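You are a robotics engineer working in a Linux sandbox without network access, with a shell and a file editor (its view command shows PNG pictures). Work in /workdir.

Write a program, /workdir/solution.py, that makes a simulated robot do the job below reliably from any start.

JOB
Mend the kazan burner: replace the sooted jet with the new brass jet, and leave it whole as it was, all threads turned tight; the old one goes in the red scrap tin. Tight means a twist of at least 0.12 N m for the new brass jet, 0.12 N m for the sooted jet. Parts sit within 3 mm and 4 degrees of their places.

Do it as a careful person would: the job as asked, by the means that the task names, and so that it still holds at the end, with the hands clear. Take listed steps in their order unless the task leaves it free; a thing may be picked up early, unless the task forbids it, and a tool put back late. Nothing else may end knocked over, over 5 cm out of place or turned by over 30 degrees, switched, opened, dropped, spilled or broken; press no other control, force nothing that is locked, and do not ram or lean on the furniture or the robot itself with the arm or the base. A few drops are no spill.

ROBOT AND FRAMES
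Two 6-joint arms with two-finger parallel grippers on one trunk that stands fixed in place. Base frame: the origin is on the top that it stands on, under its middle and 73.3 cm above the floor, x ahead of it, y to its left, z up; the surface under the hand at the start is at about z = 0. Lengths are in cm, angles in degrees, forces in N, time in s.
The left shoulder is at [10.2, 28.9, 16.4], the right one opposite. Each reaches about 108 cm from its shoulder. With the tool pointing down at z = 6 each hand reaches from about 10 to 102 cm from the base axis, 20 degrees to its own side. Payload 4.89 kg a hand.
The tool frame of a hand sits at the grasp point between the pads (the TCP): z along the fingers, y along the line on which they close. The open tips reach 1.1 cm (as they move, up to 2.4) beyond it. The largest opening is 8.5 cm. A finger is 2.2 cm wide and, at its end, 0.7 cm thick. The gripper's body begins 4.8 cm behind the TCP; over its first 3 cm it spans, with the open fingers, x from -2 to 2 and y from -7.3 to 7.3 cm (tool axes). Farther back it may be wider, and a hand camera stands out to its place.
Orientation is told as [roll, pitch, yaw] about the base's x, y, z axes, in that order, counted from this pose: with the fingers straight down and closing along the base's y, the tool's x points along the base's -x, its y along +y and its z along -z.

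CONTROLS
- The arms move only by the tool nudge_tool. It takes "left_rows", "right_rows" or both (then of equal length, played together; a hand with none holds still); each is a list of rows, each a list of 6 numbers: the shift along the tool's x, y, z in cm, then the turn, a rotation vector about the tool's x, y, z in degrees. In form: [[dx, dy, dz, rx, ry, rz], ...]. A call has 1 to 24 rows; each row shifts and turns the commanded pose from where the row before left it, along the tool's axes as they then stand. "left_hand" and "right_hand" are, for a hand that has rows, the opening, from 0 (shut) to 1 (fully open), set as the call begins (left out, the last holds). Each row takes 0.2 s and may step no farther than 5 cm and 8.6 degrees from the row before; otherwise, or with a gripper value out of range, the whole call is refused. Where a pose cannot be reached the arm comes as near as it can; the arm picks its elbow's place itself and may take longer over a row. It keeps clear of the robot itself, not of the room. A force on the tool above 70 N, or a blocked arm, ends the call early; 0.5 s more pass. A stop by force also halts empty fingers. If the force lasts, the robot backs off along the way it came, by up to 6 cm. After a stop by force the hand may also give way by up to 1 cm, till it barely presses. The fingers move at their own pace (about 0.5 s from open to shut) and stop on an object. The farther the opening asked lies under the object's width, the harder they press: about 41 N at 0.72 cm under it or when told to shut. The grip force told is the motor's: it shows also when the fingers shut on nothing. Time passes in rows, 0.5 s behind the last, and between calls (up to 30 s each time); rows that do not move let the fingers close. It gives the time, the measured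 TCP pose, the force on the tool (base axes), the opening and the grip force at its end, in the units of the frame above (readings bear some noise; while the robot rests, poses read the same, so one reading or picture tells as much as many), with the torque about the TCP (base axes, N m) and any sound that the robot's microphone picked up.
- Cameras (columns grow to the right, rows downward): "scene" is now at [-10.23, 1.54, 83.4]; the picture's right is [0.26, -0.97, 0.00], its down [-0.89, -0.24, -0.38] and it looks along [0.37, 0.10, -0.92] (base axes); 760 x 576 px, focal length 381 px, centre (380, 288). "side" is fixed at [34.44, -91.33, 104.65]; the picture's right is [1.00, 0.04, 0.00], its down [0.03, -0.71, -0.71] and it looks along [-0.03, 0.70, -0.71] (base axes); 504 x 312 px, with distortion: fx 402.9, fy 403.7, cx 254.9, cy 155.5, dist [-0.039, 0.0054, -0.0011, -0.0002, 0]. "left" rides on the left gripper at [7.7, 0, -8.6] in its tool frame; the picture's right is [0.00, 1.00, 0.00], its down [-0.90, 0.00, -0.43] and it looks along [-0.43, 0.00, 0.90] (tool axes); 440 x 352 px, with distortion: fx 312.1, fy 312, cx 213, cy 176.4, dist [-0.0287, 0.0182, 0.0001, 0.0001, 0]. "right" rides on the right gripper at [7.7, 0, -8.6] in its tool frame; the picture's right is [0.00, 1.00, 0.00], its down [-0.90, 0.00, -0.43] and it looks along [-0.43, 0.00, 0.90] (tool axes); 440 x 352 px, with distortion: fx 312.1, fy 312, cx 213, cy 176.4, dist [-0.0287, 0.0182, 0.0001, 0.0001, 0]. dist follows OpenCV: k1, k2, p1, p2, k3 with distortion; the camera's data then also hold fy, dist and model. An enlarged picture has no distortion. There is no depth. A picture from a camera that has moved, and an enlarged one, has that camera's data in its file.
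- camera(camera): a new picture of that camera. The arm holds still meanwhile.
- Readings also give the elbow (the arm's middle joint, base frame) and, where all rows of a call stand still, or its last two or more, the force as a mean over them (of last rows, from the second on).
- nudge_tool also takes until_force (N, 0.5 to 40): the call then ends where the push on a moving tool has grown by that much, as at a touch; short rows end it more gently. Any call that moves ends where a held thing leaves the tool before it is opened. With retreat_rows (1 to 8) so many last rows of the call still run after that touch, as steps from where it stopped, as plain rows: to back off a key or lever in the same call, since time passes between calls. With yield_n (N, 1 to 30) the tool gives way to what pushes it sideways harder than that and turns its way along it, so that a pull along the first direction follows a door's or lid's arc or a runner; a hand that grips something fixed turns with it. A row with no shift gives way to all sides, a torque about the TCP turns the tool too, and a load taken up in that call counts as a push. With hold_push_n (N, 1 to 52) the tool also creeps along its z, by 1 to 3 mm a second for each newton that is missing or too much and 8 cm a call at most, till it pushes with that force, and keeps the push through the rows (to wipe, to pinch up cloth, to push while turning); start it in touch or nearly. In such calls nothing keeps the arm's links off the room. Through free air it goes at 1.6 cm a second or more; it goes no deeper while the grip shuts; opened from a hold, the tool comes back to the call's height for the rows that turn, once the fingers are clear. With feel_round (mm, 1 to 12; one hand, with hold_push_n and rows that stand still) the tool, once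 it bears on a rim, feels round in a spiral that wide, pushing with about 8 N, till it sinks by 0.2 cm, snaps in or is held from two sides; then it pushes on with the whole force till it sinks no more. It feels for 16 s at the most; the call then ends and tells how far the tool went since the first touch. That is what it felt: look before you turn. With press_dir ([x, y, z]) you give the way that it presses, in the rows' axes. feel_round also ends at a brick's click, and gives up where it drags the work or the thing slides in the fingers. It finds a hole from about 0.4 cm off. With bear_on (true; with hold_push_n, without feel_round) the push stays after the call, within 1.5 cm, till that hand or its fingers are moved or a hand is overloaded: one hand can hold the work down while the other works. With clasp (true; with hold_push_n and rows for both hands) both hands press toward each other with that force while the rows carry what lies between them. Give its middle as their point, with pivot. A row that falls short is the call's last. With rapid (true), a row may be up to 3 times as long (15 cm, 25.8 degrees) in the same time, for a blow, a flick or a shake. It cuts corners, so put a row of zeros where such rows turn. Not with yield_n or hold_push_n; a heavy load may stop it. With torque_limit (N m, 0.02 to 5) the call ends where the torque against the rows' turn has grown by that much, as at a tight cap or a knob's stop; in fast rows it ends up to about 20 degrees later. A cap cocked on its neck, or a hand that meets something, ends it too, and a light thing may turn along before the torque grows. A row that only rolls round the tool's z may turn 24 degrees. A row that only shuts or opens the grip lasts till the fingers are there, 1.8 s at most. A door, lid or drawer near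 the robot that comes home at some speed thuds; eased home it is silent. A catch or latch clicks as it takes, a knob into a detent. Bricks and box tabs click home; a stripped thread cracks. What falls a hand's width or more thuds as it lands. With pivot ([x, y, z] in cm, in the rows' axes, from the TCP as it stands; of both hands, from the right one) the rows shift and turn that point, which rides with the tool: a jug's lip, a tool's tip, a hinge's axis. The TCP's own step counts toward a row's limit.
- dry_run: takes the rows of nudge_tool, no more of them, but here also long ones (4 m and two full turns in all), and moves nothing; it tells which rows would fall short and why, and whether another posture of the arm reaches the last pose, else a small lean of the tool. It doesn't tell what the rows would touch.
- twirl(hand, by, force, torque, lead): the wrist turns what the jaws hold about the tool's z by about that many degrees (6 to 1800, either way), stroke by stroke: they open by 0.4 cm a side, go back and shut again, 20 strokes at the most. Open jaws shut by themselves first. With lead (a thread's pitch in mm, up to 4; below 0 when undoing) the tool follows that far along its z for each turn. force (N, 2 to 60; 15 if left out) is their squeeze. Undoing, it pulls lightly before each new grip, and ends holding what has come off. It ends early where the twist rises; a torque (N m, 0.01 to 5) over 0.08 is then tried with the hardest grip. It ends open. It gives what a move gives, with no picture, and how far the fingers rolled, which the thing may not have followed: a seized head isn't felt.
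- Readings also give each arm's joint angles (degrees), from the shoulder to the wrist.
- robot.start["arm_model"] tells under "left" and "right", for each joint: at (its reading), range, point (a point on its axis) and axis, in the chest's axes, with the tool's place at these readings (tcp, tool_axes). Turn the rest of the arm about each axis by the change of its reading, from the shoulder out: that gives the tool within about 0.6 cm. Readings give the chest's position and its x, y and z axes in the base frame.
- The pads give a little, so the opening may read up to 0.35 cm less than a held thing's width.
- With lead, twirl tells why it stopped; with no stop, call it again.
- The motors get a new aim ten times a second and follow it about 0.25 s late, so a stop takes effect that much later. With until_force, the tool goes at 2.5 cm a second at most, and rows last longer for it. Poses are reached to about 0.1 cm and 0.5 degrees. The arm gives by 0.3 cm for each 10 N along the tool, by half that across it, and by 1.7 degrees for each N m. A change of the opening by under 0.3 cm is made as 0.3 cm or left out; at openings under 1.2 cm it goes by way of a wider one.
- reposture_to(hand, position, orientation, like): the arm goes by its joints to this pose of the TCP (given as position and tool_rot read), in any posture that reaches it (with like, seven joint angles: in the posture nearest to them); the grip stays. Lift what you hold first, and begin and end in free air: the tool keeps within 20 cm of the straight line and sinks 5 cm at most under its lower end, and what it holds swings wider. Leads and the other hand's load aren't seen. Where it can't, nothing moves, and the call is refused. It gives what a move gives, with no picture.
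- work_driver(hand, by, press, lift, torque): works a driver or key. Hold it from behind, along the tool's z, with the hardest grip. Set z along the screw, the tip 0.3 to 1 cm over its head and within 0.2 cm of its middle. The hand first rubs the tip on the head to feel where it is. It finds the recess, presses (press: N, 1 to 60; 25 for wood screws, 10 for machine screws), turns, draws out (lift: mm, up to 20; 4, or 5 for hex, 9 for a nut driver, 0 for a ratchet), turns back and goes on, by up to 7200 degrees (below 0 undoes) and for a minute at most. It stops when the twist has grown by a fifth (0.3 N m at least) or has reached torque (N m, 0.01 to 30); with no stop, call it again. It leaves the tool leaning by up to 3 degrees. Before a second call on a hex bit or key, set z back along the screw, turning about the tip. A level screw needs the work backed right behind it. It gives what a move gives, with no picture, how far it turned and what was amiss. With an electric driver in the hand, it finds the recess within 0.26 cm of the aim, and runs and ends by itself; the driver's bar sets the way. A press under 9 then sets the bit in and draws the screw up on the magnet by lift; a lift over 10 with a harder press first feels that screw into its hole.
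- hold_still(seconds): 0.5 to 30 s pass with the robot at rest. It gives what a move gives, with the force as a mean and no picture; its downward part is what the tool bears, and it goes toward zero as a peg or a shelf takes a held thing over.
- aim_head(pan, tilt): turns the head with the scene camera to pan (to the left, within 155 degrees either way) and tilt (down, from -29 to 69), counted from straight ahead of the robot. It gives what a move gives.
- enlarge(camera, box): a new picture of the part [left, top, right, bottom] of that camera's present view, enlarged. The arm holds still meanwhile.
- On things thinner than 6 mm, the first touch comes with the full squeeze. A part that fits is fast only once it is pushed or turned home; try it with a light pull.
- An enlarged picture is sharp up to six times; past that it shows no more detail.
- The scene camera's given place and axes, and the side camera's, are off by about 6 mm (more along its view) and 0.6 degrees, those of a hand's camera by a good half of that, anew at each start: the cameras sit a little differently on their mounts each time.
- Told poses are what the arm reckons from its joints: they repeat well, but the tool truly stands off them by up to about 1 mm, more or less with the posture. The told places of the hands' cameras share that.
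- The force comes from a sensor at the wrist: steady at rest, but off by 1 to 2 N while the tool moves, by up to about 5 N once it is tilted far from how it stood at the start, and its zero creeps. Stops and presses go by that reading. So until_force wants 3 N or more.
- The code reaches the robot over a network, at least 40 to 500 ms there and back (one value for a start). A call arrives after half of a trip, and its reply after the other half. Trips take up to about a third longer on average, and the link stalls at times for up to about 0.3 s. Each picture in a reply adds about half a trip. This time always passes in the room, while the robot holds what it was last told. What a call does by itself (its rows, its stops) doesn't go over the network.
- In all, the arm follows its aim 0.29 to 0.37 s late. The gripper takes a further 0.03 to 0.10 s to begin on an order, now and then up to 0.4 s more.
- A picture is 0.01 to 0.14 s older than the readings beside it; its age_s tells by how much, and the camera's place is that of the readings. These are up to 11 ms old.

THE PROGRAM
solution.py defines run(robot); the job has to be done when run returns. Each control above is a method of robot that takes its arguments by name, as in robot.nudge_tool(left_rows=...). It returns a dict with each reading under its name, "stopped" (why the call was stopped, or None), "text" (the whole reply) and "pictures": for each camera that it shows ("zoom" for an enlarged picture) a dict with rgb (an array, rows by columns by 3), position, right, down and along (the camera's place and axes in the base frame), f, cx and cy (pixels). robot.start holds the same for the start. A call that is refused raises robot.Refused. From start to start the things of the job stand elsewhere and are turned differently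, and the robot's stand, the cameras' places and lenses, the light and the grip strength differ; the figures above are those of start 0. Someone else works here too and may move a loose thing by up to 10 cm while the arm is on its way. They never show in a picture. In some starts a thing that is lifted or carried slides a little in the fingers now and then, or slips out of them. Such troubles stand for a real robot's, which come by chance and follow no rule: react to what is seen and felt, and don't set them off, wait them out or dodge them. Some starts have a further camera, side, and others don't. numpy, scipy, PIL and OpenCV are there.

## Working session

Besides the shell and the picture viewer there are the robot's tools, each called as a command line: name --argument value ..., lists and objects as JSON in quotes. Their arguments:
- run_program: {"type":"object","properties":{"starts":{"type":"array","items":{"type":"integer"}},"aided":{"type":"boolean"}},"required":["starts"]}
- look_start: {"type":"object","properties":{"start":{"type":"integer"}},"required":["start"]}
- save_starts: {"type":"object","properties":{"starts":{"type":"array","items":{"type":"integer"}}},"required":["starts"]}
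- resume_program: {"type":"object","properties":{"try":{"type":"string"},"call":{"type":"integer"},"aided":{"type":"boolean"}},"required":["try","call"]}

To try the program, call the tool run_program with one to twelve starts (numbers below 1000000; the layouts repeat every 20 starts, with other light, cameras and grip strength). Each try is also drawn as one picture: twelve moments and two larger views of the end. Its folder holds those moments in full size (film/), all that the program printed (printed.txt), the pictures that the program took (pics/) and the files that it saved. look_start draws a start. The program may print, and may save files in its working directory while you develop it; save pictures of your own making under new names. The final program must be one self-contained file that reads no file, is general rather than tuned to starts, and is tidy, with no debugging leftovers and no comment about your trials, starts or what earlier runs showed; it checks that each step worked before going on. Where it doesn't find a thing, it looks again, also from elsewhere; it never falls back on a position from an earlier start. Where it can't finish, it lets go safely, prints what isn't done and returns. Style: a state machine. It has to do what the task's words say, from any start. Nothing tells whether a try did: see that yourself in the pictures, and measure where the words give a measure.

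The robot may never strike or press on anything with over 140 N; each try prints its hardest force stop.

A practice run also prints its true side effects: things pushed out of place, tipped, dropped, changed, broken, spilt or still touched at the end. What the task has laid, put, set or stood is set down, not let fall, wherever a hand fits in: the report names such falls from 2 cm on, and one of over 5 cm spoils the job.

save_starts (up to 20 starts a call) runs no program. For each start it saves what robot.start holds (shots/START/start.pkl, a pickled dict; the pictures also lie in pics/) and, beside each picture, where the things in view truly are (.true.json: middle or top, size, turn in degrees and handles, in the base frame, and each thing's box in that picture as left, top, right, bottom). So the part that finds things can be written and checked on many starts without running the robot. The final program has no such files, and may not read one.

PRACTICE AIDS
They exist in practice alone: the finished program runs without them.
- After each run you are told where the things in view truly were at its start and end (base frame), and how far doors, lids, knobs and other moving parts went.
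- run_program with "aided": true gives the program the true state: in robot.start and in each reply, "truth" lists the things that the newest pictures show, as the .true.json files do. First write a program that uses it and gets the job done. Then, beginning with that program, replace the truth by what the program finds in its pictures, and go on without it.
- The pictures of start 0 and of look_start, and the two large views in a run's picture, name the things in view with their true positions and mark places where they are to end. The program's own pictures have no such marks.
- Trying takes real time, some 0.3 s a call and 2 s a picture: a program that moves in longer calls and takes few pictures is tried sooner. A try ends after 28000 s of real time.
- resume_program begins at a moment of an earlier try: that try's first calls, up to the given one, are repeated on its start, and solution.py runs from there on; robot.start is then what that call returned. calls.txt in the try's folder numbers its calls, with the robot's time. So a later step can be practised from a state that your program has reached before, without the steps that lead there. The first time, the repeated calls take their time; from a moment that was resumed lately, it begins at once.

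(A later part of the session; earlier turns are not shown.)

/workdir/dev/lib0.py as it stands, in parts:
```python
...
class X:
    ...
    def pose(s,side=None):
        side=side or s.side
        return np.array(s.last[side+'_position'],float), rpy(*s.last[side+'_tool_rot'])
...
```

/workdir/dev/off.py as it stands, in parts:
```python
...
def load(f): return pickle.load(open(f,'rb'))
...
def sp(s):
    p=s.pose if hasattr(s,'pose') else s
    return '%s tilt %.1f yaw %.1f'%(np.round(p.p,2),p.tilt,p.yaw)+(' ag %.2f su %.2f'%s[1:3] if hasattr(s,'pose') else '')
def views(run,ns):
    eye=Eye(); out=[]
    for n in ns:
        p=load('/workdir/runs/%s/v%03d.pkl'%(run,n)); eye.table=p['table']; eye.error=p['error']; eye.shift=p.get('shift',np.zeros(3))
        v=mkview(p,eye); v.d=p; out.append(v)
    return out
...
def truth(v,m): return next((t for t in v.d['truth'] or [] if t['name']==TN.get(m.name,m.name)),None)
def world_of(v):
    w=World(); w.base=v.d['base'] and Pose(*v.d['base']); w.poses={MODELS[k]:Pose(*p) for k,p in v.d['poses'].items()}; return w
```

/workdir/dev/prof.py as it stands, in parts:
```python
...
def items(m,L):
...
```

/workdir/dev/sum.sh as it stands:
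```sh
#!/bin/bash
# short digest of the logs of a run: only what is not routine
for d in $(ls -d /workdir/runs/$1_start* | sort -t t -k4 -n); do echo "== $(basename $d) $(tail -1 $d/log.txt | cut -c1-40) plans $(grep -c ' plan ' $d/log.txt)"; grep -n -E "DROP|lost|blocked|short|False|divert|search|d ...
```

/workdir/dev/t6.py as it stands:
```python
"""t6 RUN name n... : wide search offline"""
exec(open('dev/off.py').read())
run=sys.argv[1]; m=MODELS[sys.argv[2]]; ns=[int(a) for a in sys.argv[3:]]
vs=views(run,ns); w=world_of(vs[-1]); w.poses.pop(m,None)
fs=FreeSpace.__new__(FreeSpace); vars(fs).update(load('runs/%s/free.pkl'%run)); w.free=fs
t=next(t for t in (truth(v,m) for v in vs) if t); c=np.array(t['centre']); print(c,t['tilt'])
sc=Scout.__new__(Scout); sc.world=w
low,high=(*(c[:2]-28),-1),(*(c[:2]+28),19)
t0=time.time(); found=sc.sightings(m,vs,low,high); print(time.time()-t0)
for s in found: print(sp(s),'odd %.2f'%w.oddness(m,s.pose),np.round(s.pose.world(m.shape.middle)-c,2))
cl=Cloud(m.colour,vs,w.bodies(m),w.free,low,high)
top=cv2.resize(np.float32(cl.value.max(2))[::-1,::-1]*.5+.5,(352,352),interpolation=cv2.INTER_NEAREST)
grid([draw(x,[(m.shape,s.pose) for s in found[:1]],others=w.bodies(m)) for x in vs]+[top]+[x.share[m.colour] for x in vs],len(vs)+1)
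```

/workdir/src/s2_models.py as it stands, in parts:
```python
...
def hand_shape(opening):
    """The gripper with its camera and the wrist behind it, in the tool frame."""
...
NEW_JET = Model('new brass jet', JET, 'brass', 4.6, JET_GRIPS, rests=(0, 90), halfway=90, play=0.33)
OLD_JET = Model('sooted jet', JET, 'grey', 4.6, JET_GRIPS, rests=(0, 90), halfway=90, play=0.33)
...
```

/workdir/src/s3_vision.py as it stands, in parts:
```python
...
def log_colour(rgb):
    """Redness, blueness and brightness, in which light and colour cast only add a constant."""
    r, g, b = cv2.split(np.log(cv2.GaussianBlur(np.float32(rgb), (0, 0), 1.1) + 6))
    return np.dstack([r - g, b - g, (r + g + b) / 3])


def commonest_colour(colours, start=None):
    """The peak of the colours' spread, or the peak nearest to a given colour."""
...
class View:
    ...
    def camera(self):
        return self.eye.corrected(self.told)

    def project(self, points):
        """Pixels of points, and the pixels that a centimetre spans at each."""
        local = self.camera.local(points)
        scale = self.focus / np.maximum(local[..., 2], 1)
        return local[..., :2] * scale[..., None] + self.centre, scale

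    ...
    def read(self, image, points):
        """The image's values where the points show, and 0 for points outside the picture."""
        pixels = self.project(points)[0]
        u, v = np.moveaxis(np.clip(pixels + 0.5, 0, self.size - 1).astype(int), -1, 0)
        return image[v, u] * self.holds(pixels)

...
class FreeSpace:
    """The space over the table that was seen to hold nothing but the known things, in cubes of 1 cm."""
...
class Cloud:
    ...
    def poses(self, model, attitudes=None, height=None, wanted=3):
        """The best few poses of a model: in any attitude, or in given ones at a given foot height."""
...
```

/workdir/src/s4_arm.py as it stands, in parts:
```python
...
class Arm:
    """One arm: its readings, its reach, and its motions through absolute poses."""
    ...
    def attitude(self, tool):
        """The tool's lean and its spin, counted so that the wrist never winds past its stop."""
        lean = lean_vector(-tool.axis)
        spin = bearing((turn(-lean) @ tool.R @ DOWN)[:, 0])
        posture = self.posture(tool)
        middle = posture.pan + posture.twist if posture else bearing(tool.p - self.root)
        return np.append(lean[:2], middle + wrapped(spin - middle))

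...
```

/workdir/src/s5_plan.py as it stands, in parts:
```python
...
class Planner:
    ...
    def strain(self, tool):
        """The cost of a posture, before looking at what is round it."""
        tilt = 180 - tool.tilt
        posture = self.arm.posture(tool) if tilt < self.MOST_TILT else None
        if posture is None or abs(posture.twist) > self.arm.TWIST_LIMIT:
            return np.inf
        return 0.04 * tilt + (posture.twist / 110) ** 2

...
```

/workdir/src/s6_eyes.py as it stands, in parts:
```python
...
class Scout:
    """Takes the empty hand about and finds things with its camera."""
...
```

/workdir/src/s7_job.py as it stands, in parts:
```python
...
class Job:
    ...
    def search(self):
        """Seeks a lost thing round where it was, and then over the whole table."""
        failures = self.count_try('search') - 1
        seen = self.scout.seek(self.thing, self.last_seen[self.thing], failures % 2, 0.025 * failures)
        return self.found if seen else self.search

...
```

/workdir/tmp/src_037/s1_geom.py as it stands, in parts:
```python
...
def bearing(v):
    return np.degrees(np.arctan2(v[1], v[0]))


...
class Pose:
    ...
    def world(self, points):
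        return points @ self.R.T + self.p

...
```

```bash
cd /workdir; for s in 9 11 19; do echo == $s; n=$(grep -n " loosen " runs/039_start$s/log.txt | head -1 | cut -d: -f1); sed -n "$((n+1)),$((n+8))p" runs/039_start$s/log.txt | sed 's/  */ /g' | cut -c1-140; done; echo == 14; sed -n 6,22p runs/039_start14/log.txt | sed 's/  */ /g' | cut -c1-140
```

```text
== 9
 seen v26-27 sooted jet True (31.90 9.83 4.56) t6.2 y-90 ag 0.86 su 0.60 err (-0.04 -0.14 -0.00) true t0 
 357 locate sooted jet loosen cpu1.4 
 twirl {'by': -1800, 'lead': -1.25, 'force': 30, 'torque': 0.6} -> -840.0 (32.01 9.90 7.70) l0.4 s119 3.6
 stop touched (32.01 9.90 7.71) l0.4 s119 w 2.41 F [ 0.5 -0.1 -0.3] Tz 0.03 
 twirl {'by': -1800, 'lead': -1.25, 'force': 30, 'torque': 0.3} -> it has come off its thread and is still held -360.0 (31.94 10.02 8.29) l0
 468 loosen sooted jet the tin cpu0.3 
 468 plan sooted jet the table cpu0.0 lean 0 pick (32.00 13.35 10.56) l0.0 s-0 place (58.00 20.00 0.00) t0.0 y-90 
 468 plan sooted jet the table cpu0.1 lean 0 pick (31.95 10.01 9.30) l0.4 s119 place (42.00 50.00 0.00) t0.0 y29 
== 11
 seen v28-29 sooted jet True (32.08 9.93 4.55) t0.6 y-89 ag 0.90 su 0.80 err (0.07 -0.06 -0.00) true t0 
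 393 locate sooted jet loosen cpu1.4 
 twirl {'by': -1800, 'lead': -1.25, 'force': 30, 'torque': 0.6} -> -840.0 (31.99 10.04 7.61) l0.5 s120 3.6
 stop touched (31.99 10.04 7.62) l0.5 s120 w 2.31 F [ 0.3 -0.2 0. ] Tz 0.01 
 twirl {'by': -1800, 'lead': -1.25, 'force': 30, 'torque': 0.3} -> it has come off its thread and is still held -540.0 (31.94 10.03 8.19) l0
 520 loosen sooted jet the tin cpu0.3 
 520 plan sooted jet the table cpu0.0 lean 0 pick (32.09 13.42 10.56) l0.0 s1 place (58.00 22.00 0.00) t0.0 y-89 
 520 plan sooted jet the table cpu0.1 lean 0 pick (31.93 10.07 9.24) l0.9 s120 place (42.00 28.00 0.00) t0.0 y30 
== 19
 seen v24-25 sooted jet True (31.96 10.01 4.59) t5.9 y-90 ag 0.88 su 0.55 err (0.03 0.05 -0.00) true t0 
 328 locate sooted jet loosen cpu1.5 
 twirl {'by': -1800, 'lead': -1.25, 'force': 30, 'torque': 0.6} -> -840.0 (32.07 9.98 7.81) l0.7 s120 3.61
 stop touched (32.07 9.97 7.82) l0.7 s120 w 2.41 F [-0.1 -0.8 0. ] Tz -0.01 
 twirl {'by': -1800, 'lead': -1.25, 'force': 30, 'torque': 0.3} -> -598.0 (32.04 9.99 7.96) l0.6 s6 3.67
 492 loosen sooted jet the tin cpu0.3 
 492 plan sooted jet the table cpu0.1 lean 0 pick (32.00 13.72 10.56) l0.0 s-0 place (42.00 36.00 0.00) t0.0 y-90 
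 492 plan sooted jet the table cpu0.1 lean 0 pick (32.05 9.98 8.99) l0.6 s6 place (42.00 -10.00 0.00) t0.0 y-84 
== 14
 seen v12-13 new brass jet True (26.02 -12.47 1.12) t89.1 y129 ag 0.91 su 0.61 err (-0.14 0.10 -0.01) true t90 rival t2 su 0.65
 98 locate new brass jet cpu2.7 
 98 plan new brass jet the table cpu2.8 lean 90 pick (25.05 -11.30 2.98) l0.2 s-141 place (26.75 -20.70 1.19) t90.0 y-120 
 115 grasp new brass jet the table cpu0.2 w 3.00 z 3.02
 121 carry new brass jet the table cpu0.2 w 3.00 z 4.27
 stop touched (26.06 -22.02 3.02) l0.4 s-30 w 3.0 F [ 0.3 -0.1 1.2] Tz 0.01 
 126 set_down new brass jet the table cpu0.0 
 seen v14-15 new brass jet True (26.42 -20.52 1.22) t91.1 y-119 ag 0.93 su 0.75 err (-0.12 0.07 -0.01) true t90 rival t18 su 0.69
 134 locate new brass jet the table cpu2.4 
 unreachable (24.73 -20.75 2.67) l45.0 s30
 unreachable (30.73 -18.75 2.67) l45.0 s30
 unreachable (23.27 -23.25 2.67) l45.0 s-150
 unreachable (26.01 -21.47 2.67) l45.0 s-90
 unreachable (32.01 -19.47 2.67) l45.0 s-90
 unreachable (25.27 -21.28 2.67) l45.0 s60
 unreachable (25.27 -21.28 2.67) l45.0 s-120
 unreachable (31.27 -19.28 2.67) l45.0 s60
```

```bash
cd /workdir && for s in 7 17; do echo == $s; n=$(grep -n "stop lost" runs/039_start$s/log.txt | tail -1 | cut -d: -f1); sed -n "$((n-2)),$((n+18))p" runs/039_start$s/log.txt | sed 's/  */ /g' | awk '{k=$1; if (k!=p || k!="unreachable") print; p=k}' | cut -c1-140; done; echo == 1; grep -n -A8 " loosen  " runs/039_start1/log.txt | sed 's/  */ /g' | tail -9 | cut -c1-140; dev/sum.sh 039 100 6 | grep -A6 -E "start(1|16|8|0|18) "
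```

```text
== 7
 802 divert burner head the table cpu0.0 
 802 plan burner head the table cpu0.1 lean 0 pick (32.33 13.69 15.63) l1.8 s1 place (50.00 36.00 0.00) t0.0 y-89 
 stop lost (36.74 13.82 16.40) l1.6 s0 w 0.0 F [0.8 0.1 0.3] Tz -0.03 
 806 carry burner head the table cpu1.8 w 0.00 z 16.40
 808 dropped burner head the table cpu0.0 
 808 locate burner head the table cpu0.0 
 seen v49-50 burner head True (38.58 13.05 3.14) t73.5 y-20 ag 0.64 su 0.43 err (0.14 -0.10 -0.16) true t73 rival t71 su 0.27
 834 search burner head the table cpu6.9 
 834 plan burner head the table cpu5.5 lean 0 pick (32.33 13.69 15.63) l1.8 s1 place (50.00 36.00 0.00) t0.0 y-89 
 stop touched (43.10 11.55 13.13) l0.2 s-30 w 0.0 F [1.1 0.2 1. ] Tz 0.0 
 858 drag burner head the table cpu1.1 
 seen v51-52 burner head True (38.51 13.00 3.12) t72.2 y-20 ag 0.68 su 0.46 err (0.15 -0.12 -0.08) true t71 rival t104 su 0.29
 867 locate burner head the table cpu2.8 
 867 plan burner head the table cpu5.5 lean 0 pick (32.33 13.69 15.63) l1.8 s1 place (50.00 36.00 0.00) t0.0 y-89 
 stop touched (42.89 11.58 13.13) l0.2 s-30 w 0.0 F [1.2 0.1 1.2] Tz -0.01 
 890 drag burner head the table cpu1.0 
 seen v53-54 burner head True (38.81 13.06 3.10) t72.1 y-20 ag 0.65 su 0.42 err (0.14 -0.08 -0.10) true t71 rival t71 su 0.25
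 898 locate burner head the table cpu3.0 
 898 plan burner head the table cpu5.4 lean 0 pick (32.33 13.69 15.63) l1.8 s1 place (50.00 36.00 0.00) t0.0 y-89 
 stop touched (43.15 11.63 13.15) l0.1 s-30 w 0.0 F [1.3 0.4 0.9] Tz -0.01 
 922 drag burner head the table cpu1.1 
== 17
 623 plan flame cap the table cpu0.9 lean 0 pick (37.12 18.30 13.54) l0.0 s-0 place (68.00 26.00 0.00) t0.0 y-90 
 637 grasp flame cap the table cpu0.1 w 3.91 z 13.51
 stop lost (41.80 36.12 3.77) l0.3 s-0 w 0.0 F [-0.4 0.8 -0.3] Tz 0.0 
 644 carry flame cap the table cpu1.6 w 0.00 z 3.77
 646 dropped flame cap the table cpu0.0 
 646 locate flame cap the table cpu0.0 
 seen v62-63 flame cap True (41.13 31.27 0.08) t0.8 y-90 ag 0.73 su 0.54 err (0.15 -0.14 -0.05) true t0 rival t179 su 0.36
 675 search flame cap the table cpu4.0 
 seen v64-65 flame ring True (37.08 14.90 9.92) t0.3 y-90 ag 0.80 su 0.68 err (0.06 -0.08 -0.00) true t0 rival t180 su 0.68
 687 locate flame ring the table cpu1.7 
 687 plan flame ring the table cpu0.7 lean 0 pick (37.05 10.34 13.42) l0.0 s-0 place (50.00 48.00 0.00) t0.0 y-90 
 701 grasp flame ring the table cpu0.1 w 0.84 z 13.36
 713 carry flame ring the table cpu1.5 w 0.84 z 4.71
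 stop touched (50.01 43.42 3.41) l0.2 s-0 w 0.84 F [-0.2 0.5 -1.8] Tz 0.01 
 718 set_down flame ring the table cpu0.0 
 seen v66-67 burner head True (37.23 14.91 3.02) t1.4 y-90 ag 0.87 su 0.74 err (0.07 -0.08 0.00) true t0 rival t79 su 0.28
 730 locate burner head the table cpu3.1 
 730 plan burner head the table cpu0.7 lean 0 pick (37.09 18.50 10.56) l0.0 s-0 place (62.00 30.00 0.00) t0.0 y-90 
 745 grasp burner head the table cpu0.1 w 3.88 z 10.59
 759 carry burner head the table cpu1.8 w 3.88 z 8.88
 stop touched (62.01 33.58 8.26) l0.2 s-0 w 3.88 F [-0.4 -0.2 -1.9] Tz -0.03 
== 1
49: 424 loosen sooted jet the tin cpu0.3 
50- 424 plan sooted jet the tin cpu0.1 lean 0 pick (36.96 15.04 9.25) l0.5 s129 place (29.09 -14.99 0.40) t0.0 y-81 
51- stop lost (37.04 7.91 10.93) l0.7 s100 w 0.0 F [1.1 0.2 0.9] Tz -0.04 
52- 428 carry sooted jet the tin cpu1.5 w 0.00 z 10.93
53- 430 dropped sooted jet the tin cpu0.0 
54- 430 locate sooted jet the tin cpu0.0 
55- seen v29-30 sooted jet False (49.61 -1.70 1.53) t92.3 y111 ag 0.54 su 0.47 err true t126 rival t47 su 0.38
56- seen v31-32 sooted jet False (37.40 7.30 -0.51) t17.7 y7 ag 0.26 su 0.23 err true t126 
57- 470 search sooted jet the tin cpu6.8 
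== 039_start0   953 finish      sooted jet     its sea plans 13
== 039_start1 give_up GiveUp('sooted jet: no success w plans 24
51: stop lost (37.04 7.91 10.93) l0.7 s100 w 0.0 F [1.1 0.2 0.9] Tz -0.04 
55: seen v29-30 sooted jet False (49.61 -1.70 1.53) t92.3 y111 ag 0.54 su 0.47 err true t126 rival t
56: seen v31-32 sooted jet False (37.40 7.30 -0.51) t17.7 y7 ag 0.26 su 0.23 err true t126 
57: 470 search sooted jet the tin cpu6.8 
58: seen v40-41 sooted jet False (49.69 -2.10 1.04) t90.3 y100 ag 0.47 su 0.53 err true t126 rival t
59: seen v42-43 sooted jet False None err true t126 
--
== 039_start16   995 finish      sooted jet     its sea plans 12
110: stop blocked (15.66 -29.92 3.03) l0.5 s-90 w 5.4 F [ 1.3 -0.1 0.2] Tz 0.02 stopped in row 2 (le
== 039_start17 give_up GiveUp('new brass jet: no succes plans 15
10: stop lost (20.97 2.53 4.85) l21.1 s-10 w 0.0 F [ 0.2 0.2 -0.6] Tz 0.01 
15: 164 search new brass jet the table cpu5.8 
22: stop lost (20.77 1.13 6.11) l20.2 s52 w 0.0 F [-0.2 -0.6 -0.6] Tz -0.01 
33: 245 search new brass jet the table cpu5.7 
--
== 039_start18   930 finish      sooted jet     its sea plans 12
== 039_start19 give_up GiveUp('sooted jet: no success w plans 23
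139:give_up GiveUp('sooted jet: no success with "the tin"') 
== 039_start7 give_up GiveUp('burner head: no success  plans 18
11: short (57.78 20.09 13.32) l0.4 s-0 want (58.19 19.94 15.21) l0.2 s-0 [ 9.2 14.8 0. 105.8 120.8 9
15: 179 search new brass jet the table cpu5.4 
51: seen v29-30 sooted jet False (31.93 10.16 5.29) t5.3 y-90 ag 0.55 su 0.45 err true t0 
--
== 039_start8   960 finish      sooted jet     its sea plans 14
48: 328 divert burner head the table cpu0.0 
99: stop lost (41.75 -5.60 7.15) l0.4 s-15 w 0.0 F [-1.7 -0.8 -0.2] Tz 0.02 
104: 772 search flame ring its seat cpu3.2 
== 039_start9 give_up GiveUp('sooted jet: no success w plans 24
146:give_up GiveUp('sooted jet: no success with "the tin"') 
```

```bash
cd /workdir && f(){ sed -n "$2p" runs/039_start$1/log.txt | sed 's/  */ /g' | awk '{k=$1; if (k!=p || k!="unreachable") print; p=k}' | cut -c1-135; }; echo == 7; f 7 9,16; f 7 50,58; n=$(grep -n " divert " runs/039_start7/log.txt | tail -1 | cut -d: -f1); f 7 $((n-7)),$((n-1)); echo == 17; f 17 8,36; tail -8 runs/039_start17/log.txt | sed 's/  */ /g' | cut -c1-135; echo == 8; f 8 43,50
```

```text
== 7
 130 grasp new brass jet the table cpu0.5 w 2.99 z 2.76
 149 carry new brass jet the table cpu2.2 w 0.00 z 5.21
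 short (57.78 20.09 13.32) l0.4 s-0 want (58.19 19.94 15.21) l0.2 s-0 [ 9.2 14.8 0. 105.8 120.8 90.3 9.1]
 151 dropped new brass jet the table cpu0.0 
 151 locate new brass jet the table cpu0.0 
 seen v17-18 new brass jet True (55.89 17.32 1.19) t91.2 y91 ag 0.94 su 0.79 err (0.16 0.02 -0.01) true t90 rival t32 su 0.59
 179 search new brass jet the table cpu5.4 
 179 plan new brass jet the table cpu0.5 lean 45 pick (55.85 19.99 2.66) l45.0 s91 place (58.00 18.00 0.00) t0.0 y-29 
 404 locate scrap tin loosen cpu1.1 
 seen v29-30 sooted jet False (31.93 10.16 5.29) t5.3 y-90 ag 0.55 su 0.45 err true t0 
 416 locate sooted jet loosen cpu2.0 
 seen v34-35 sooted jet True (32.03 10.13 5.10) t1.9 y-90 ag 0.60 su 0.50 err (0.03 0.18 0.50) true t0 rival t120 su 0.22
 445 search sooted jet loosen cpu4.8 
 twirl {'by': -1800, 'lead': -1.25, 'force': 30, 'torque': 0.6} -> -840.0 (32.07 9.94 7.59) l0.5 s119 3.6
 stop touched (32.07 9.94 7.60) l0.5 s119 w 2.41 F [0.5 0.3 0.4] Tz -0.02 
 twirl {'by': -1800, 'lead': -1.25, 'force': 30, 'torque': 0.3} -> it has come off its thread and is still held -360.0 (32.04 9.98 8.20
 564 loosen sooted jet the tin cpu0.4 
 767 locate burner head its seat cpu2.6 
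 767 plan burner head its seat cpu0.8 lean 0 pick (48.02 39.55 7.75) l2.3 s-0 place (32.07 9.94 3.00) t0.0 y-90 
 781 grasp burner head its seat cpu0.1 w 3.89 z 7.76
 794 carry burner head its seat cpu1.7 w 3.89 z 15.18
 stop touched (32.13 13.58 14.24) l0.2 s-0 w 3.89 F [ 3.8 0.1 -2.1] Tz 0.07 
 stop sank (32.29 13.84 13.44) l1.5 s0 w 3.45 F [ 1.3 0.5 -2.4] Tz 0.01 
 801 set_down burner head its seat cpu0.0 
== 17
 109 plan new brass jet the table cpu3.7 lean 110 pick (20.32 -2.47 2.90) l20.8 s-11 place (55.50 42.00 1.19) t90.0 y-165 
 127 grasp new brass jet the table cpu0.2 w 2.36 z 2.87
 stop lost (20.97 2.53 4.85) l21.1 s-10 w 0.0 F [ 0.2 0.2 -0.6] Tz 0.01 
 132 carry new brass jet the table cpu2.4 w 0.00 z 4.85
 134 dropped new brass jet the table cpu0.0 
 134 locate new brass jet the table cpu0.0 
 seen v17-18 new brass jet True (18.82 0.28 1.11) t86.1 y-129 ag 0.87 su 0.69 err (0.09 -0.07 -0.01) true t90 rival t15 su 0.64
 164 search new brass jet the table cpu5.8 
 seen v19-20 support ring True (37.06 14.93 11.75) t0.3 y-90 ag 0.86 su 0.75 err (0.05 -0.06 -0.00) true t0 rival t180 su 0.53
 177 locate support ring the table cpu2.3 
 seen v21-22 scrap tin True (25.57 -12.11 0.07) t1.7 y76 ag 0.66 su 0.65 err (0.06 -0.13 -0.05) true t0 
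 191 locate scrap tin the table cpu0.9 
 191 plan new brass jet the table cpu2.8 lean 110 pick (18.60 0.01 2.91) l20.0 s51 place (42.75 47.30 1.19) t90.0 y-120 
 207 grasp new brass jet the table cpu0.2 w 2.33 z 2.90
 stop lost (20.77 1.13 6.11) l20.2 s52 w 0.0 F [-0.2 -0.6 -0.6] Tz -0.01 
 211 carry new brass jet the table cpu2.1 w 0.00 z 6.11
 213 dropped new brass jet the table cpu0.0 
 213 locate new brass jet the table cpu0.0 
 unreachable (1.09 1.68 36.00) l20.0 s41
 seen v26-27 new brass jet True (17.45 -4.59 1.95) t125.6 y145 ag 0.75 su 0.62 err (0.14 0.06 -0.12) true t126 rival t8 su 0.56
 245 search new brass jet the table cpu5.7 
 seen v28-29 support ring True (37.07 14.92 11.77) t0.3 y-90 ag 0.81 su 0.72 err (0.05 -0.08 -0.00) true t0 rival t179 su 0.54
 258 locate support ring the table cpu2.1 
 seen v30-31 scrap tin True (25.62 -12.09 -0.02) t1.8 y76 ag 0.68 su 0.62 err (0.08 -0.08 -0.05) true t0 
 927 carry sooted jet the tin cpu1.3 w 2.36 z 4.45
 stop touched (25.51 -11.99 3.10) l0.2 s9 w 2.36 F [-0.6 0.2 0.1] Tz 0.02 
 933 set_down sooted jet the tin cpu0.0 
 seen v74-75 sooted jet True (25.55 -11.99 0.37) t0.6 y49 ag 0.89 su 0.67 err (0.06 0.02 -0.00) true t0 rival t178 su 0.57
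 942 locate sooted jet the tin cpu2.4 
 seen v76-77 new brass jet True (18.93 2.66 1.13) t90.3 y123 ag 0.92 su 0.76 err (0.09 0.01 -0.01) true t90 rival t10 su 0.62
 954 locate new brass jet its seat cpu2.5 
give_up GiveUp('new brass jet: no success with "the table"') 
== 8
 300 plan burner head the table cpu0.7 lean 0 pick (36.95 18.72 10.56) l0.0 s-0 place (58.00 36.00 0.00) t0.0 y-90 
 314 grasp burner head the table cpu0.1 w 3.89 z 10.56
 325 carry burner head the table cpu2.2 w 3.77 z 8.87
 stop touched (57.99 39.66 8.83) l0.4 s-0 w 3.77 F [-1.9 0. -0.2] Tz 0.0 
 327 set_down burner head the table cpu0.0 
 328 divert burner head the table cpu0.0 
 328 plan burner head the table cpu0.1 lean 0 pick (58.00 39.62 10.79) l0.1 s-0 place (64.00 50.00 0.00) t0.0 y-30 
 333 carry burner head the table cpu0.7 w 3.77 z 8.85
```

```bash
cd /workdir && grep -E "^[0-9]+ (7[6-9][0-9]|80[0-3])\." runs/039_start7/calls.txt | tr '\n' ';'; grep -n "seen.*head" runs/039_start7/log.txt | head -3 | cut -c1-150; cat > solution.py <<'E'
import cv2, numpy as np
def run(robot):
    r = robot.camera(camera='left')
    cv2.imwrite('a.png', r['pictures']['left']['rgb'][..., ::-1])
    print(robot.start['left_position'], robot.start['left_tool_rot'], robot.start['left_grip_width'])
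    for t in r['truth']:
        if 'head' in t['name'] or 'jet' in t['name']: print({k: v for k, v in t.items() if k != 'box'})
E
```

```text
321 761.2 s nudge_tool;322 762.4 s nudge_tool;323 762.6 s enlarge;324 762.8 s dry_run;325 765.4 s nudge_tool;326 766.6 s nudge_tool;327 766.8 s enlarge;328 770.3 s dry_run;329 770.5 s dry_run;330 774.4 s nudge_tool;331 775.6 s nudge_tool;332 777.2 s nudge_tool;333 779.7 s nudge_tool;334 781.3 s nudge_tool;335 783.1 s dry_run;336 788.8 s nudge_tool;337 792.8 s nudge_tool;338 794.0 s nudge_tool;339 796.1 s nudge_tool;340 800.8 s nudge_tool;341 801.8 s nudge_tool;342 802.0 s dry_run;42:        seen v25-26 burner head True (32.31 9.97 2.93) t1.2 y-90 ag 0.92 su 0.79 err (0.16 0.02 -0.00) true t0 rival t66 su 0.32
82:        seen v44-45 burner head True (48.16 36.24 0.06) t2.3 y-90 ag 0.73 su 0.65 err (0.18 0.10 0.06) true t0 rival t151 su 0.31
96:        seen v49-50 burner head True (38.58 13.05 3.14) t73.5 y-20 ag 0.64 su 0.43 err (0.14 -0.10 -0.16) true t73 rival t71 su 0.27
```

resume_program --try "039_start7" --call 338 --aided true

```text
start 7: the program ran to its end; ended at 794 s after 1 calls; force stops 0; side effects: gorelka head is still touched; picture: runs/040_start7/film.png
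truly, at the start (base frame, cm): burner head middle [32.0, 10.0, 6.9], turned -90.0 degrees; brass flame ring middle [32.0, 10.0, 10.9], turned -90.0 degrees; flame cap middle [32.0, 10.0, 11.8], turned -90.0 degrees; kazan support ring middle [32.0, 10.0, 13.5], turned -90.0 degrees; new brass jet middle [33.5, -21.9, 1.2], turned -52.0 degrees; gorelka scrap top [30.7, -10.4, 0.4], turned -97.0 degrees; leaflet middle [48.8, -22.5, 13.3], turned -87.0 degrees; red scrap tin middle [30.7, -10.4, 1.3], turned -97.0 degrees
truly, at the end (base frame, cm): burner head middle [33.6, 10.2, 11.0], turned -77.0 degrees; brass flame ring middle [62.0, 6.1, 0.9], turned -89.0 degrees; flame cap middle [37.9, 59.9, 0.7], turned -91.0 degrees; kazan support ring middle [12.1, -24.1, 1.7], turned -90.0 degrees; new brass jet middle [32.0, 10.0, 6.1], turned 64.0 degrees; sooted jet middle [30.7, -10.5, 1.9], turned -61.0 degrees; gorelka scrap top [30.7, -10.4, 0.4], turned -97.0 degrees; red scrap tin middle [30.7, -10.4, 1.3], turned -97.0 degrees; leaflet middle [48.8, -22.5, 13.3], turned -87.0 degrees
[32.1, 13.52, 15.17] [-0.3, 0.0, -0.3] 3.89
{'name': 'burner head', 'centre': [33.6, 10.2, 11.0], 'size': [11.2, 11.2, 7.8], 'yaw': -77.0, 'tilt': 29, 'foot_top_z': [4.3, 17.6]}
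{'name': 'new brass jet', 'centre': [32.0, 10.0, 6.1], 'size': [2.4, 2.4, 3.0], 'yaw': 64.0, 'tilt': 0, 'foot_top_z': [4.6, 7.6]}
```

resume_program --try "039_start7" --call 336 --aided true

```text
start 7: the program ran to its end; ended at 789 s after 1 calls; force stops 0; side effects: gorelka head is still touched; picture: runs/041_start7/film.png
truly, at the start (base frame, cm): burner head middle [32.0, 10.0, 6.9], turned -90.0 degrees; brass flame ring middle [32.0, 10.0, 10.9], turned -90.0 degrees; flame cap middle [32.0, 10.0, 11.8], turned -90.0 degrees; kazan support ring middle [32.0, 10.0, 13.5], turned -90.0 degrees; new brass jet middle [33.5, -21.9, 1.2], turned -52.0 degrees; gorelka scrap top [30.7, -10.4, 0.4], turned -97.0 degrees; leaflet middle [48.8, -22.5, 13.3], turned -87.0 degrees; red scrap tin middle [30.7, -10.4, 1.3], turned -97.0 degrees
truly, at the end (base frame, cm): burner head middle [46.5, 12.4, 6.5], turned -78.0 degrees; brass flame ring middle [62.0, 6.1, 0.9], turned -89.0 degrees; flame cap middle [37.9, 59.9, 0.7], turned -91.0 degrees; kazan support ring middle [12.1, -24.1, 1.7], turned -90.0 degrees; new brass jet middle [32.0, 10.0, 6.1], turned 64.0 degrees; sooted jet middle [30.7, -10.5, 1.9], turned -61.0 degrees; gorelka scrap top [30.7, -10.4, 0.4], turned -97.0 degrees; red scrap tin middle [30.7, -10.4, 1.3], turned -97.0 degrees; leaflet middle [48.8, -22.5, 13.3], turned -87.0 degrees
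[46.48, 15.85, 11.54] [1.1, -0.5, -0.1] 3.83
{'name': 'burner head', 'centre': [46.5, 12.5, 6.5], 'size': [11.2, 11.2, 7.8], 'yaw': -78.0, 'tilt': 3, 'foot_top_z': [2.2, 10.7]}
{'name': 'new brass jet', 'centre': [32.0, 10.0, 6.1], 'size': [2.4, 2.4, 3.0], 'yaw': 64.0, 'tilt': 0, 'foot_top_z': [4.6, 7.6]}
```

```bash
cd /workdir && grep -E "new brass jet" runs/039_start17/log.txt | grep -E "plan|seen|drag|carry" | sed -n 8,40p | sed 's/  */ /g; s/new brass jet//; s/the table//' | cut -c1-130; echo; sed -n 58,75p runs/039_start1/log.txt | sed 's/  */ /g' | cut -c1-130; python3 dev/t6.py 039_start1 "sooted jet" 26 27 28 | head -4
```

```text
 271 plan   cpu2.8 lean 110 pick (18.60 0.01 2.91) l20.0 s51 place (42.75 47.30 1.19) t90.0 y-120 
 290 drag   cpu0.7 
 seen v32-35  True (14.88 -4.02 1.85) t124.6 y-162 ag 0.87 su 0.73 err (0.20 -0.02 -0.20) true t125 rival t4 su 0.53
 312 plan   cpu3.0 lean 110 pick (18.60 0.01 2.91) l20.0 s51 place (42.75 47.30 1.19) t90.0 y-120 
 332 drag   cpu0.7 
 seen v36-39  True (12.75 -1.87 1.86) t123.6 y-168 ag 0.86 su 0.69 err (0.14 0.04 -0.17) true t125 rival t30 su 0.55
 354 plan   cpu3.0 lean 110 pick (18.60 0.01 2.91) l20.0 s51 place (42.75 47.30 1.19) t90.0 y-120 
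 375 drag   cpu0.8 
 seen v40-41  True (13.46 0.03 1.98) t125.5 y-169 ag 0.85 su 0.63 err (0.09 0.01 -0.09) true t125 rival t1 su 0.52
 385 plan   cpu2.6 lean 110 pick (18.60 0.01 2.91) l20.0 s51 place (42.75 47.30 1.19) t90.0 y-120 
 405 drag   cpu0.8 
 seen v42-43  True (12.73 -0.86 1.81) t124.9 y165 ag 0.82 su 0.69 err (0.10 -0.05 -0.25) true t126 rival t6 su 0.57
 414 plan   cpu2.6 lean 110 pick (18.60 0.01 2.91) l20.0 s51 place (42.75 47.30 1.19) t90.0 y-120 
 435 drag   cpu0.7 
 seen v44-45  True (13.34 0.17 1.97) t125.5 y-156 ag 0.90 su 0.87 err (0.11 -0.08 -0.10) true t125 rival t10 su 0.59
 444 plan   cpu2.5 lean 110 pick (18.60 0.01 2.91) l20.0 s51 place (42.75 47.30 1.19) t90.0 y-120 
 464 drag   cpu0.7 
 seen v46-47  True (13.23 0.20 1.89) t123.8 y-151 ag 0.81 su 0.73 err (0.15 0.02 -0.14) true t125 rival t4 su 0.64
 474 plan   cpu2.5 lean 110 pick (18.60 0.01 2.91) l20.0 s51 place (42.75 47.30 1.19) t90.0 y-120 
 493 drag   cpu0.8 
 seen v48-49  False (11.97 -1.00 0.60) t43.7 y-12 ag 0.55 su 0.62 err true t126 rival t93 su 0.51
 seen v53-54  True (11.65 -0.65 0.39) t13.6 y138 ag 0.59 su 0.60 err (0.19 -0.20 0.65) true t126 rival t132 su 0.57
 536 plan   cpu0.8 lean 45 pick (12.48 -0.85 3.32) l32.2 s-29 place (18.00 4.00 0.00) t0.0 y108 
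 555 carry   cpu0.1 w 2.08 z 3.95
 seen v76-77  True (18.93 2.66 1.13) t90.3 y123 ag 0.92 su 0.76 err (0.09 0.01 -0.01) true t90 rival t10 su 0.62

 seen v40-41 sooted jet False (49.69 -2.10 1.04) t90.3 y100 ag 0.47 su 0.53 err true t126 rival t36 su 0.41
 seen v42-43 sooted jet False None err true t126 
 532 search sooted jet the tin cpu10.1 
 seen v47-48 sooted jet True (49.58 -0.98 0.91) t55.3 y9 ag 0.54 su 0.46 err (-2.97 -3.30 0.56) true t126 rival t92 su 0.48
 562 search sooted jet the tin cpu6.0 
 seen v49-50 scrap tin True (29.05 -14.99 0.04) t1.6 y90 ag 0.62 su 0.61 err (0.06 -0.02 -0.05) true t0 
 573 locate scrap tin the tin cpu1.0 
 573 plan sooted jet the table cpu0.3 lean 0 pick (36.96 15.04 9.25) l0.5 s129 place (29.09 -14.99 0.40) t0.0 y-81 
 573 plan sooted jet the table cpu2.1 lean 0 pick (36.96 15.04 9.25) l0.5 s129 place (29.09 -14.99 0.40) t0.0 y-81 
 573 drag sooted jet the table cpu0.3 
 seen v51-54 sooted jet False (53.36 2.67 1.73) t108.5 y145 ag 0.53 su 0.38 err true t126 rival t15 su 0.40
 596 locate sooted jet the table cpu5.0 
 seen v58-59 sooted jet False (49.67 -2.06 1.14) t88.1 y101 ag 0.45 su 0.52 err true t126 rival t100 su 0.36
 623 search sooted jet the table cpu5.2 
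 seen v67-68 sooted jet False (49.77 -1.74 1.44) t94.3 y114 ag 0.54 su 0.48 err true t126 rival t53 su 0.38
 677 search sooted jet the table cpu7.8 
 seen v72-73 sooted jet False (49.65 -2.04 1.03) t80.4 y98 ag 0.44 su 0.51 err true t126 rival t94 su 0.31
 704 search sooted jet the table cpu5.1 
[52.2  3.5  1.2] 126
2.615610361099243
[49.44 -0.12  0.21] tilt 12.4 yaw -92.8 ag 0.59 su 0.55 odd 0.04 [-2.45 -3.68  0.48]
[5.067e+01 1.000e-02 2.350e+00] tilt 133.4 yaw -9.5 ag 0.55 su 0.50 odd 0.01 [-2.61 -3.36  0.12]
```

View /workdir/tmp/a.png

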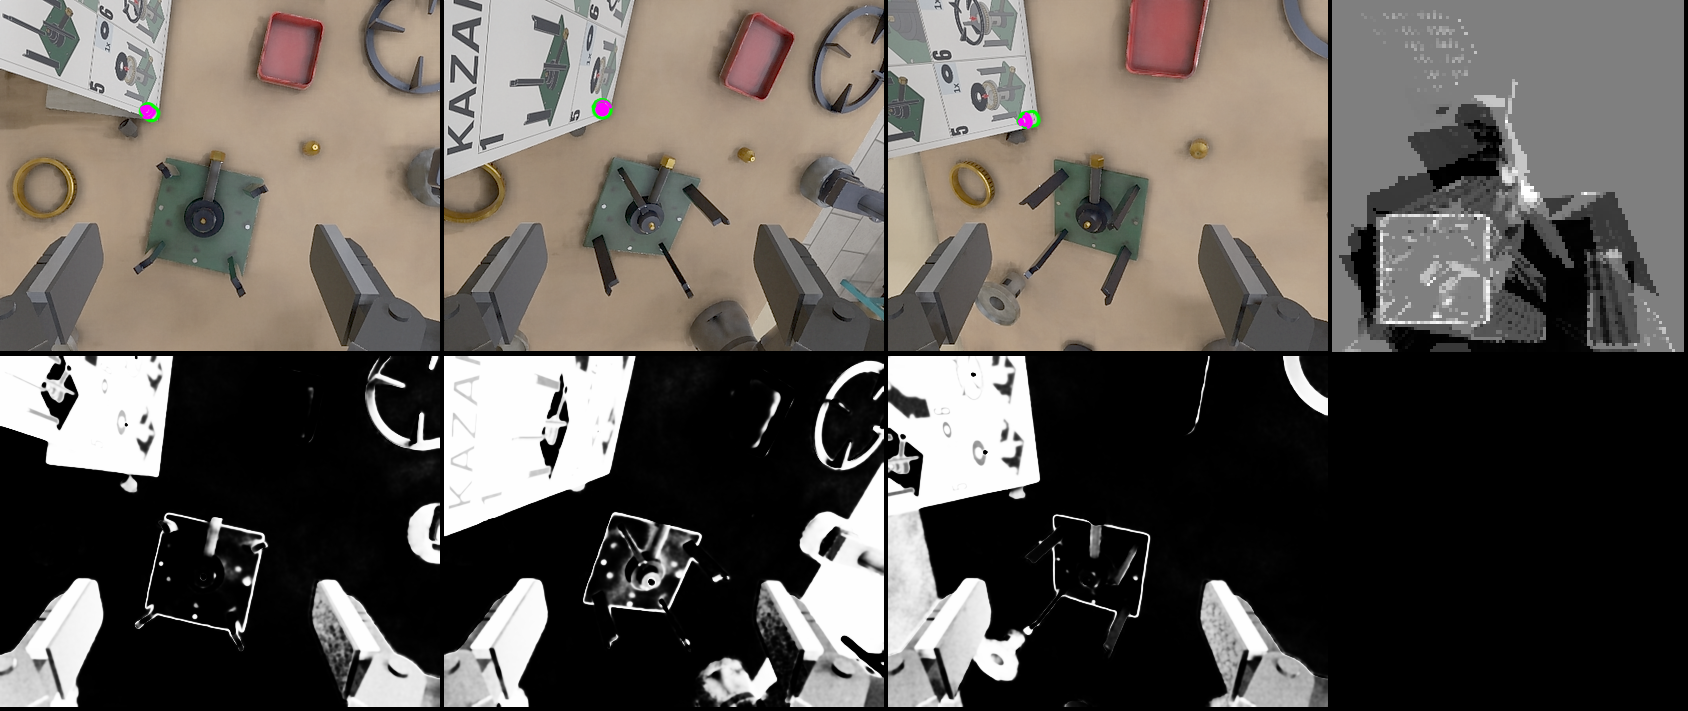

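```bash
cd /workdir && cat > tmp/d.py <<'E'
exec(open('dev/off.py').read())
class Rb: pass
run='039_start17'; rb=Rb(); rb.start=load('shots/0/start.pkl'); m=NEW_JET
for n in (31,39):
    v=views(run,[n]); w=world_of(v[-1]); fs=FreeSpace.__new__(FreeSpace); vars(fs).update(load('runs/%s/free.pkl'%run)); w.free=fs
    sc=Scout(Arm(rb,'left'),w); pl=sc.planner; pose=w.poses[m]; print(sp(pose),bearing(pose.axis))
    picks=pl.picks(m,pose,m.grips); print(len(picks),[(round(c,1),g.lean) for c,g in picks[:8]])
    for g in m.grips:
        t=pose@g.tool
        if 180-t.tilt<22 and np.isfinite(pl.strain(t)):
            gaps=pl.gaps(t,g.opening,m); k=gaps.argmin(); sk=hand_shape(g.opening).skin
            print(g.lean,sc.arm.attitude(t).round(),gaps.min().round(2),t.world(sk[k]).round(1) if k<len(sk) else 'link')
# brightness of the old jet
import re
out=[]
for f in sorted(glob.glob('runs/03[79]_start*/log.txt')):
    for l in open(f):
        mm=re.search(r'seen v(\d+)-(\d+) sooted jet True.*err \(([^)]*)',l)
        if mm and np.linalg.norm(np.array(mm[3].split(),float))<.5:
            for v in views(f.split('/')[1],[int(mm[2])]):
                c=log_colour(v.rgb); tb=commonest_colour(c,v.eye.table); t=truth(v,OLD_JET)
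                if not t: continue
                p=v.project(np.array(t['centre'])+np.random.randn(200,3)*.35)[0].astype(int).clip(0,[439,351]); x=(c-tb)[p[:,1],p[:,0]]
                out.append((f.split('/')[1][4:],t['centre'][2],*np.median(x,0).round(2),np.percentile(x[:,2],90).round(2)))
a=np.array([o[1:] for o in out]); print(len(a)); print(np.percentile(a,[0,10,50,90,100],axis=0).round(2))
v=views('039_start1',[26])[0]; c=log_colour(v.rgb); print('leaflet',(c-commonest_colour(c,v.eye.table))[100,148])
E
python3 tmp/d.py
```

```text
[17.45 -4.59  1.95] tilt 125.6 yaw 144.6 119.96906864543205
0 []
110 [-11. -12. -57.] 0.47 [14.3 -4.5  0.5]
110 [-18.   0. -65.] 0.31 [19.  -2.   0.3]
[14.88 -4.02  1.85] tilt 124.6 yaw 117.5 102.91179626507484
0 []
110 [-10. -17. -70.] -1.29 [ 7.  -1.  10.4]
110 [-14.  -4. -77.] -1.11 [ 7.  -0.9  9.1]
110 [-14.  -4. 103.] -1.11 [ 7.  -0.9  9.1]
110 [-16.  10. -84.] -0.11 link
110 [-16.  10.  96.] -0.11 link
103
[[ 1.2  -0.14  0.08 -1.   -0.74]
 [ 1.5  -0.13  0.1  -0.9  -0.68]
 [ 1.5  -0.12  0.16 -0.69 -0.55]
 [ 6.1  -0.09  0.18 -0.17 -0.05]
 [ 6.1  -0.09  0.2  -0.06  0.07]]
leaflet [-0.20770073  0.21576405  0.41591215]
```

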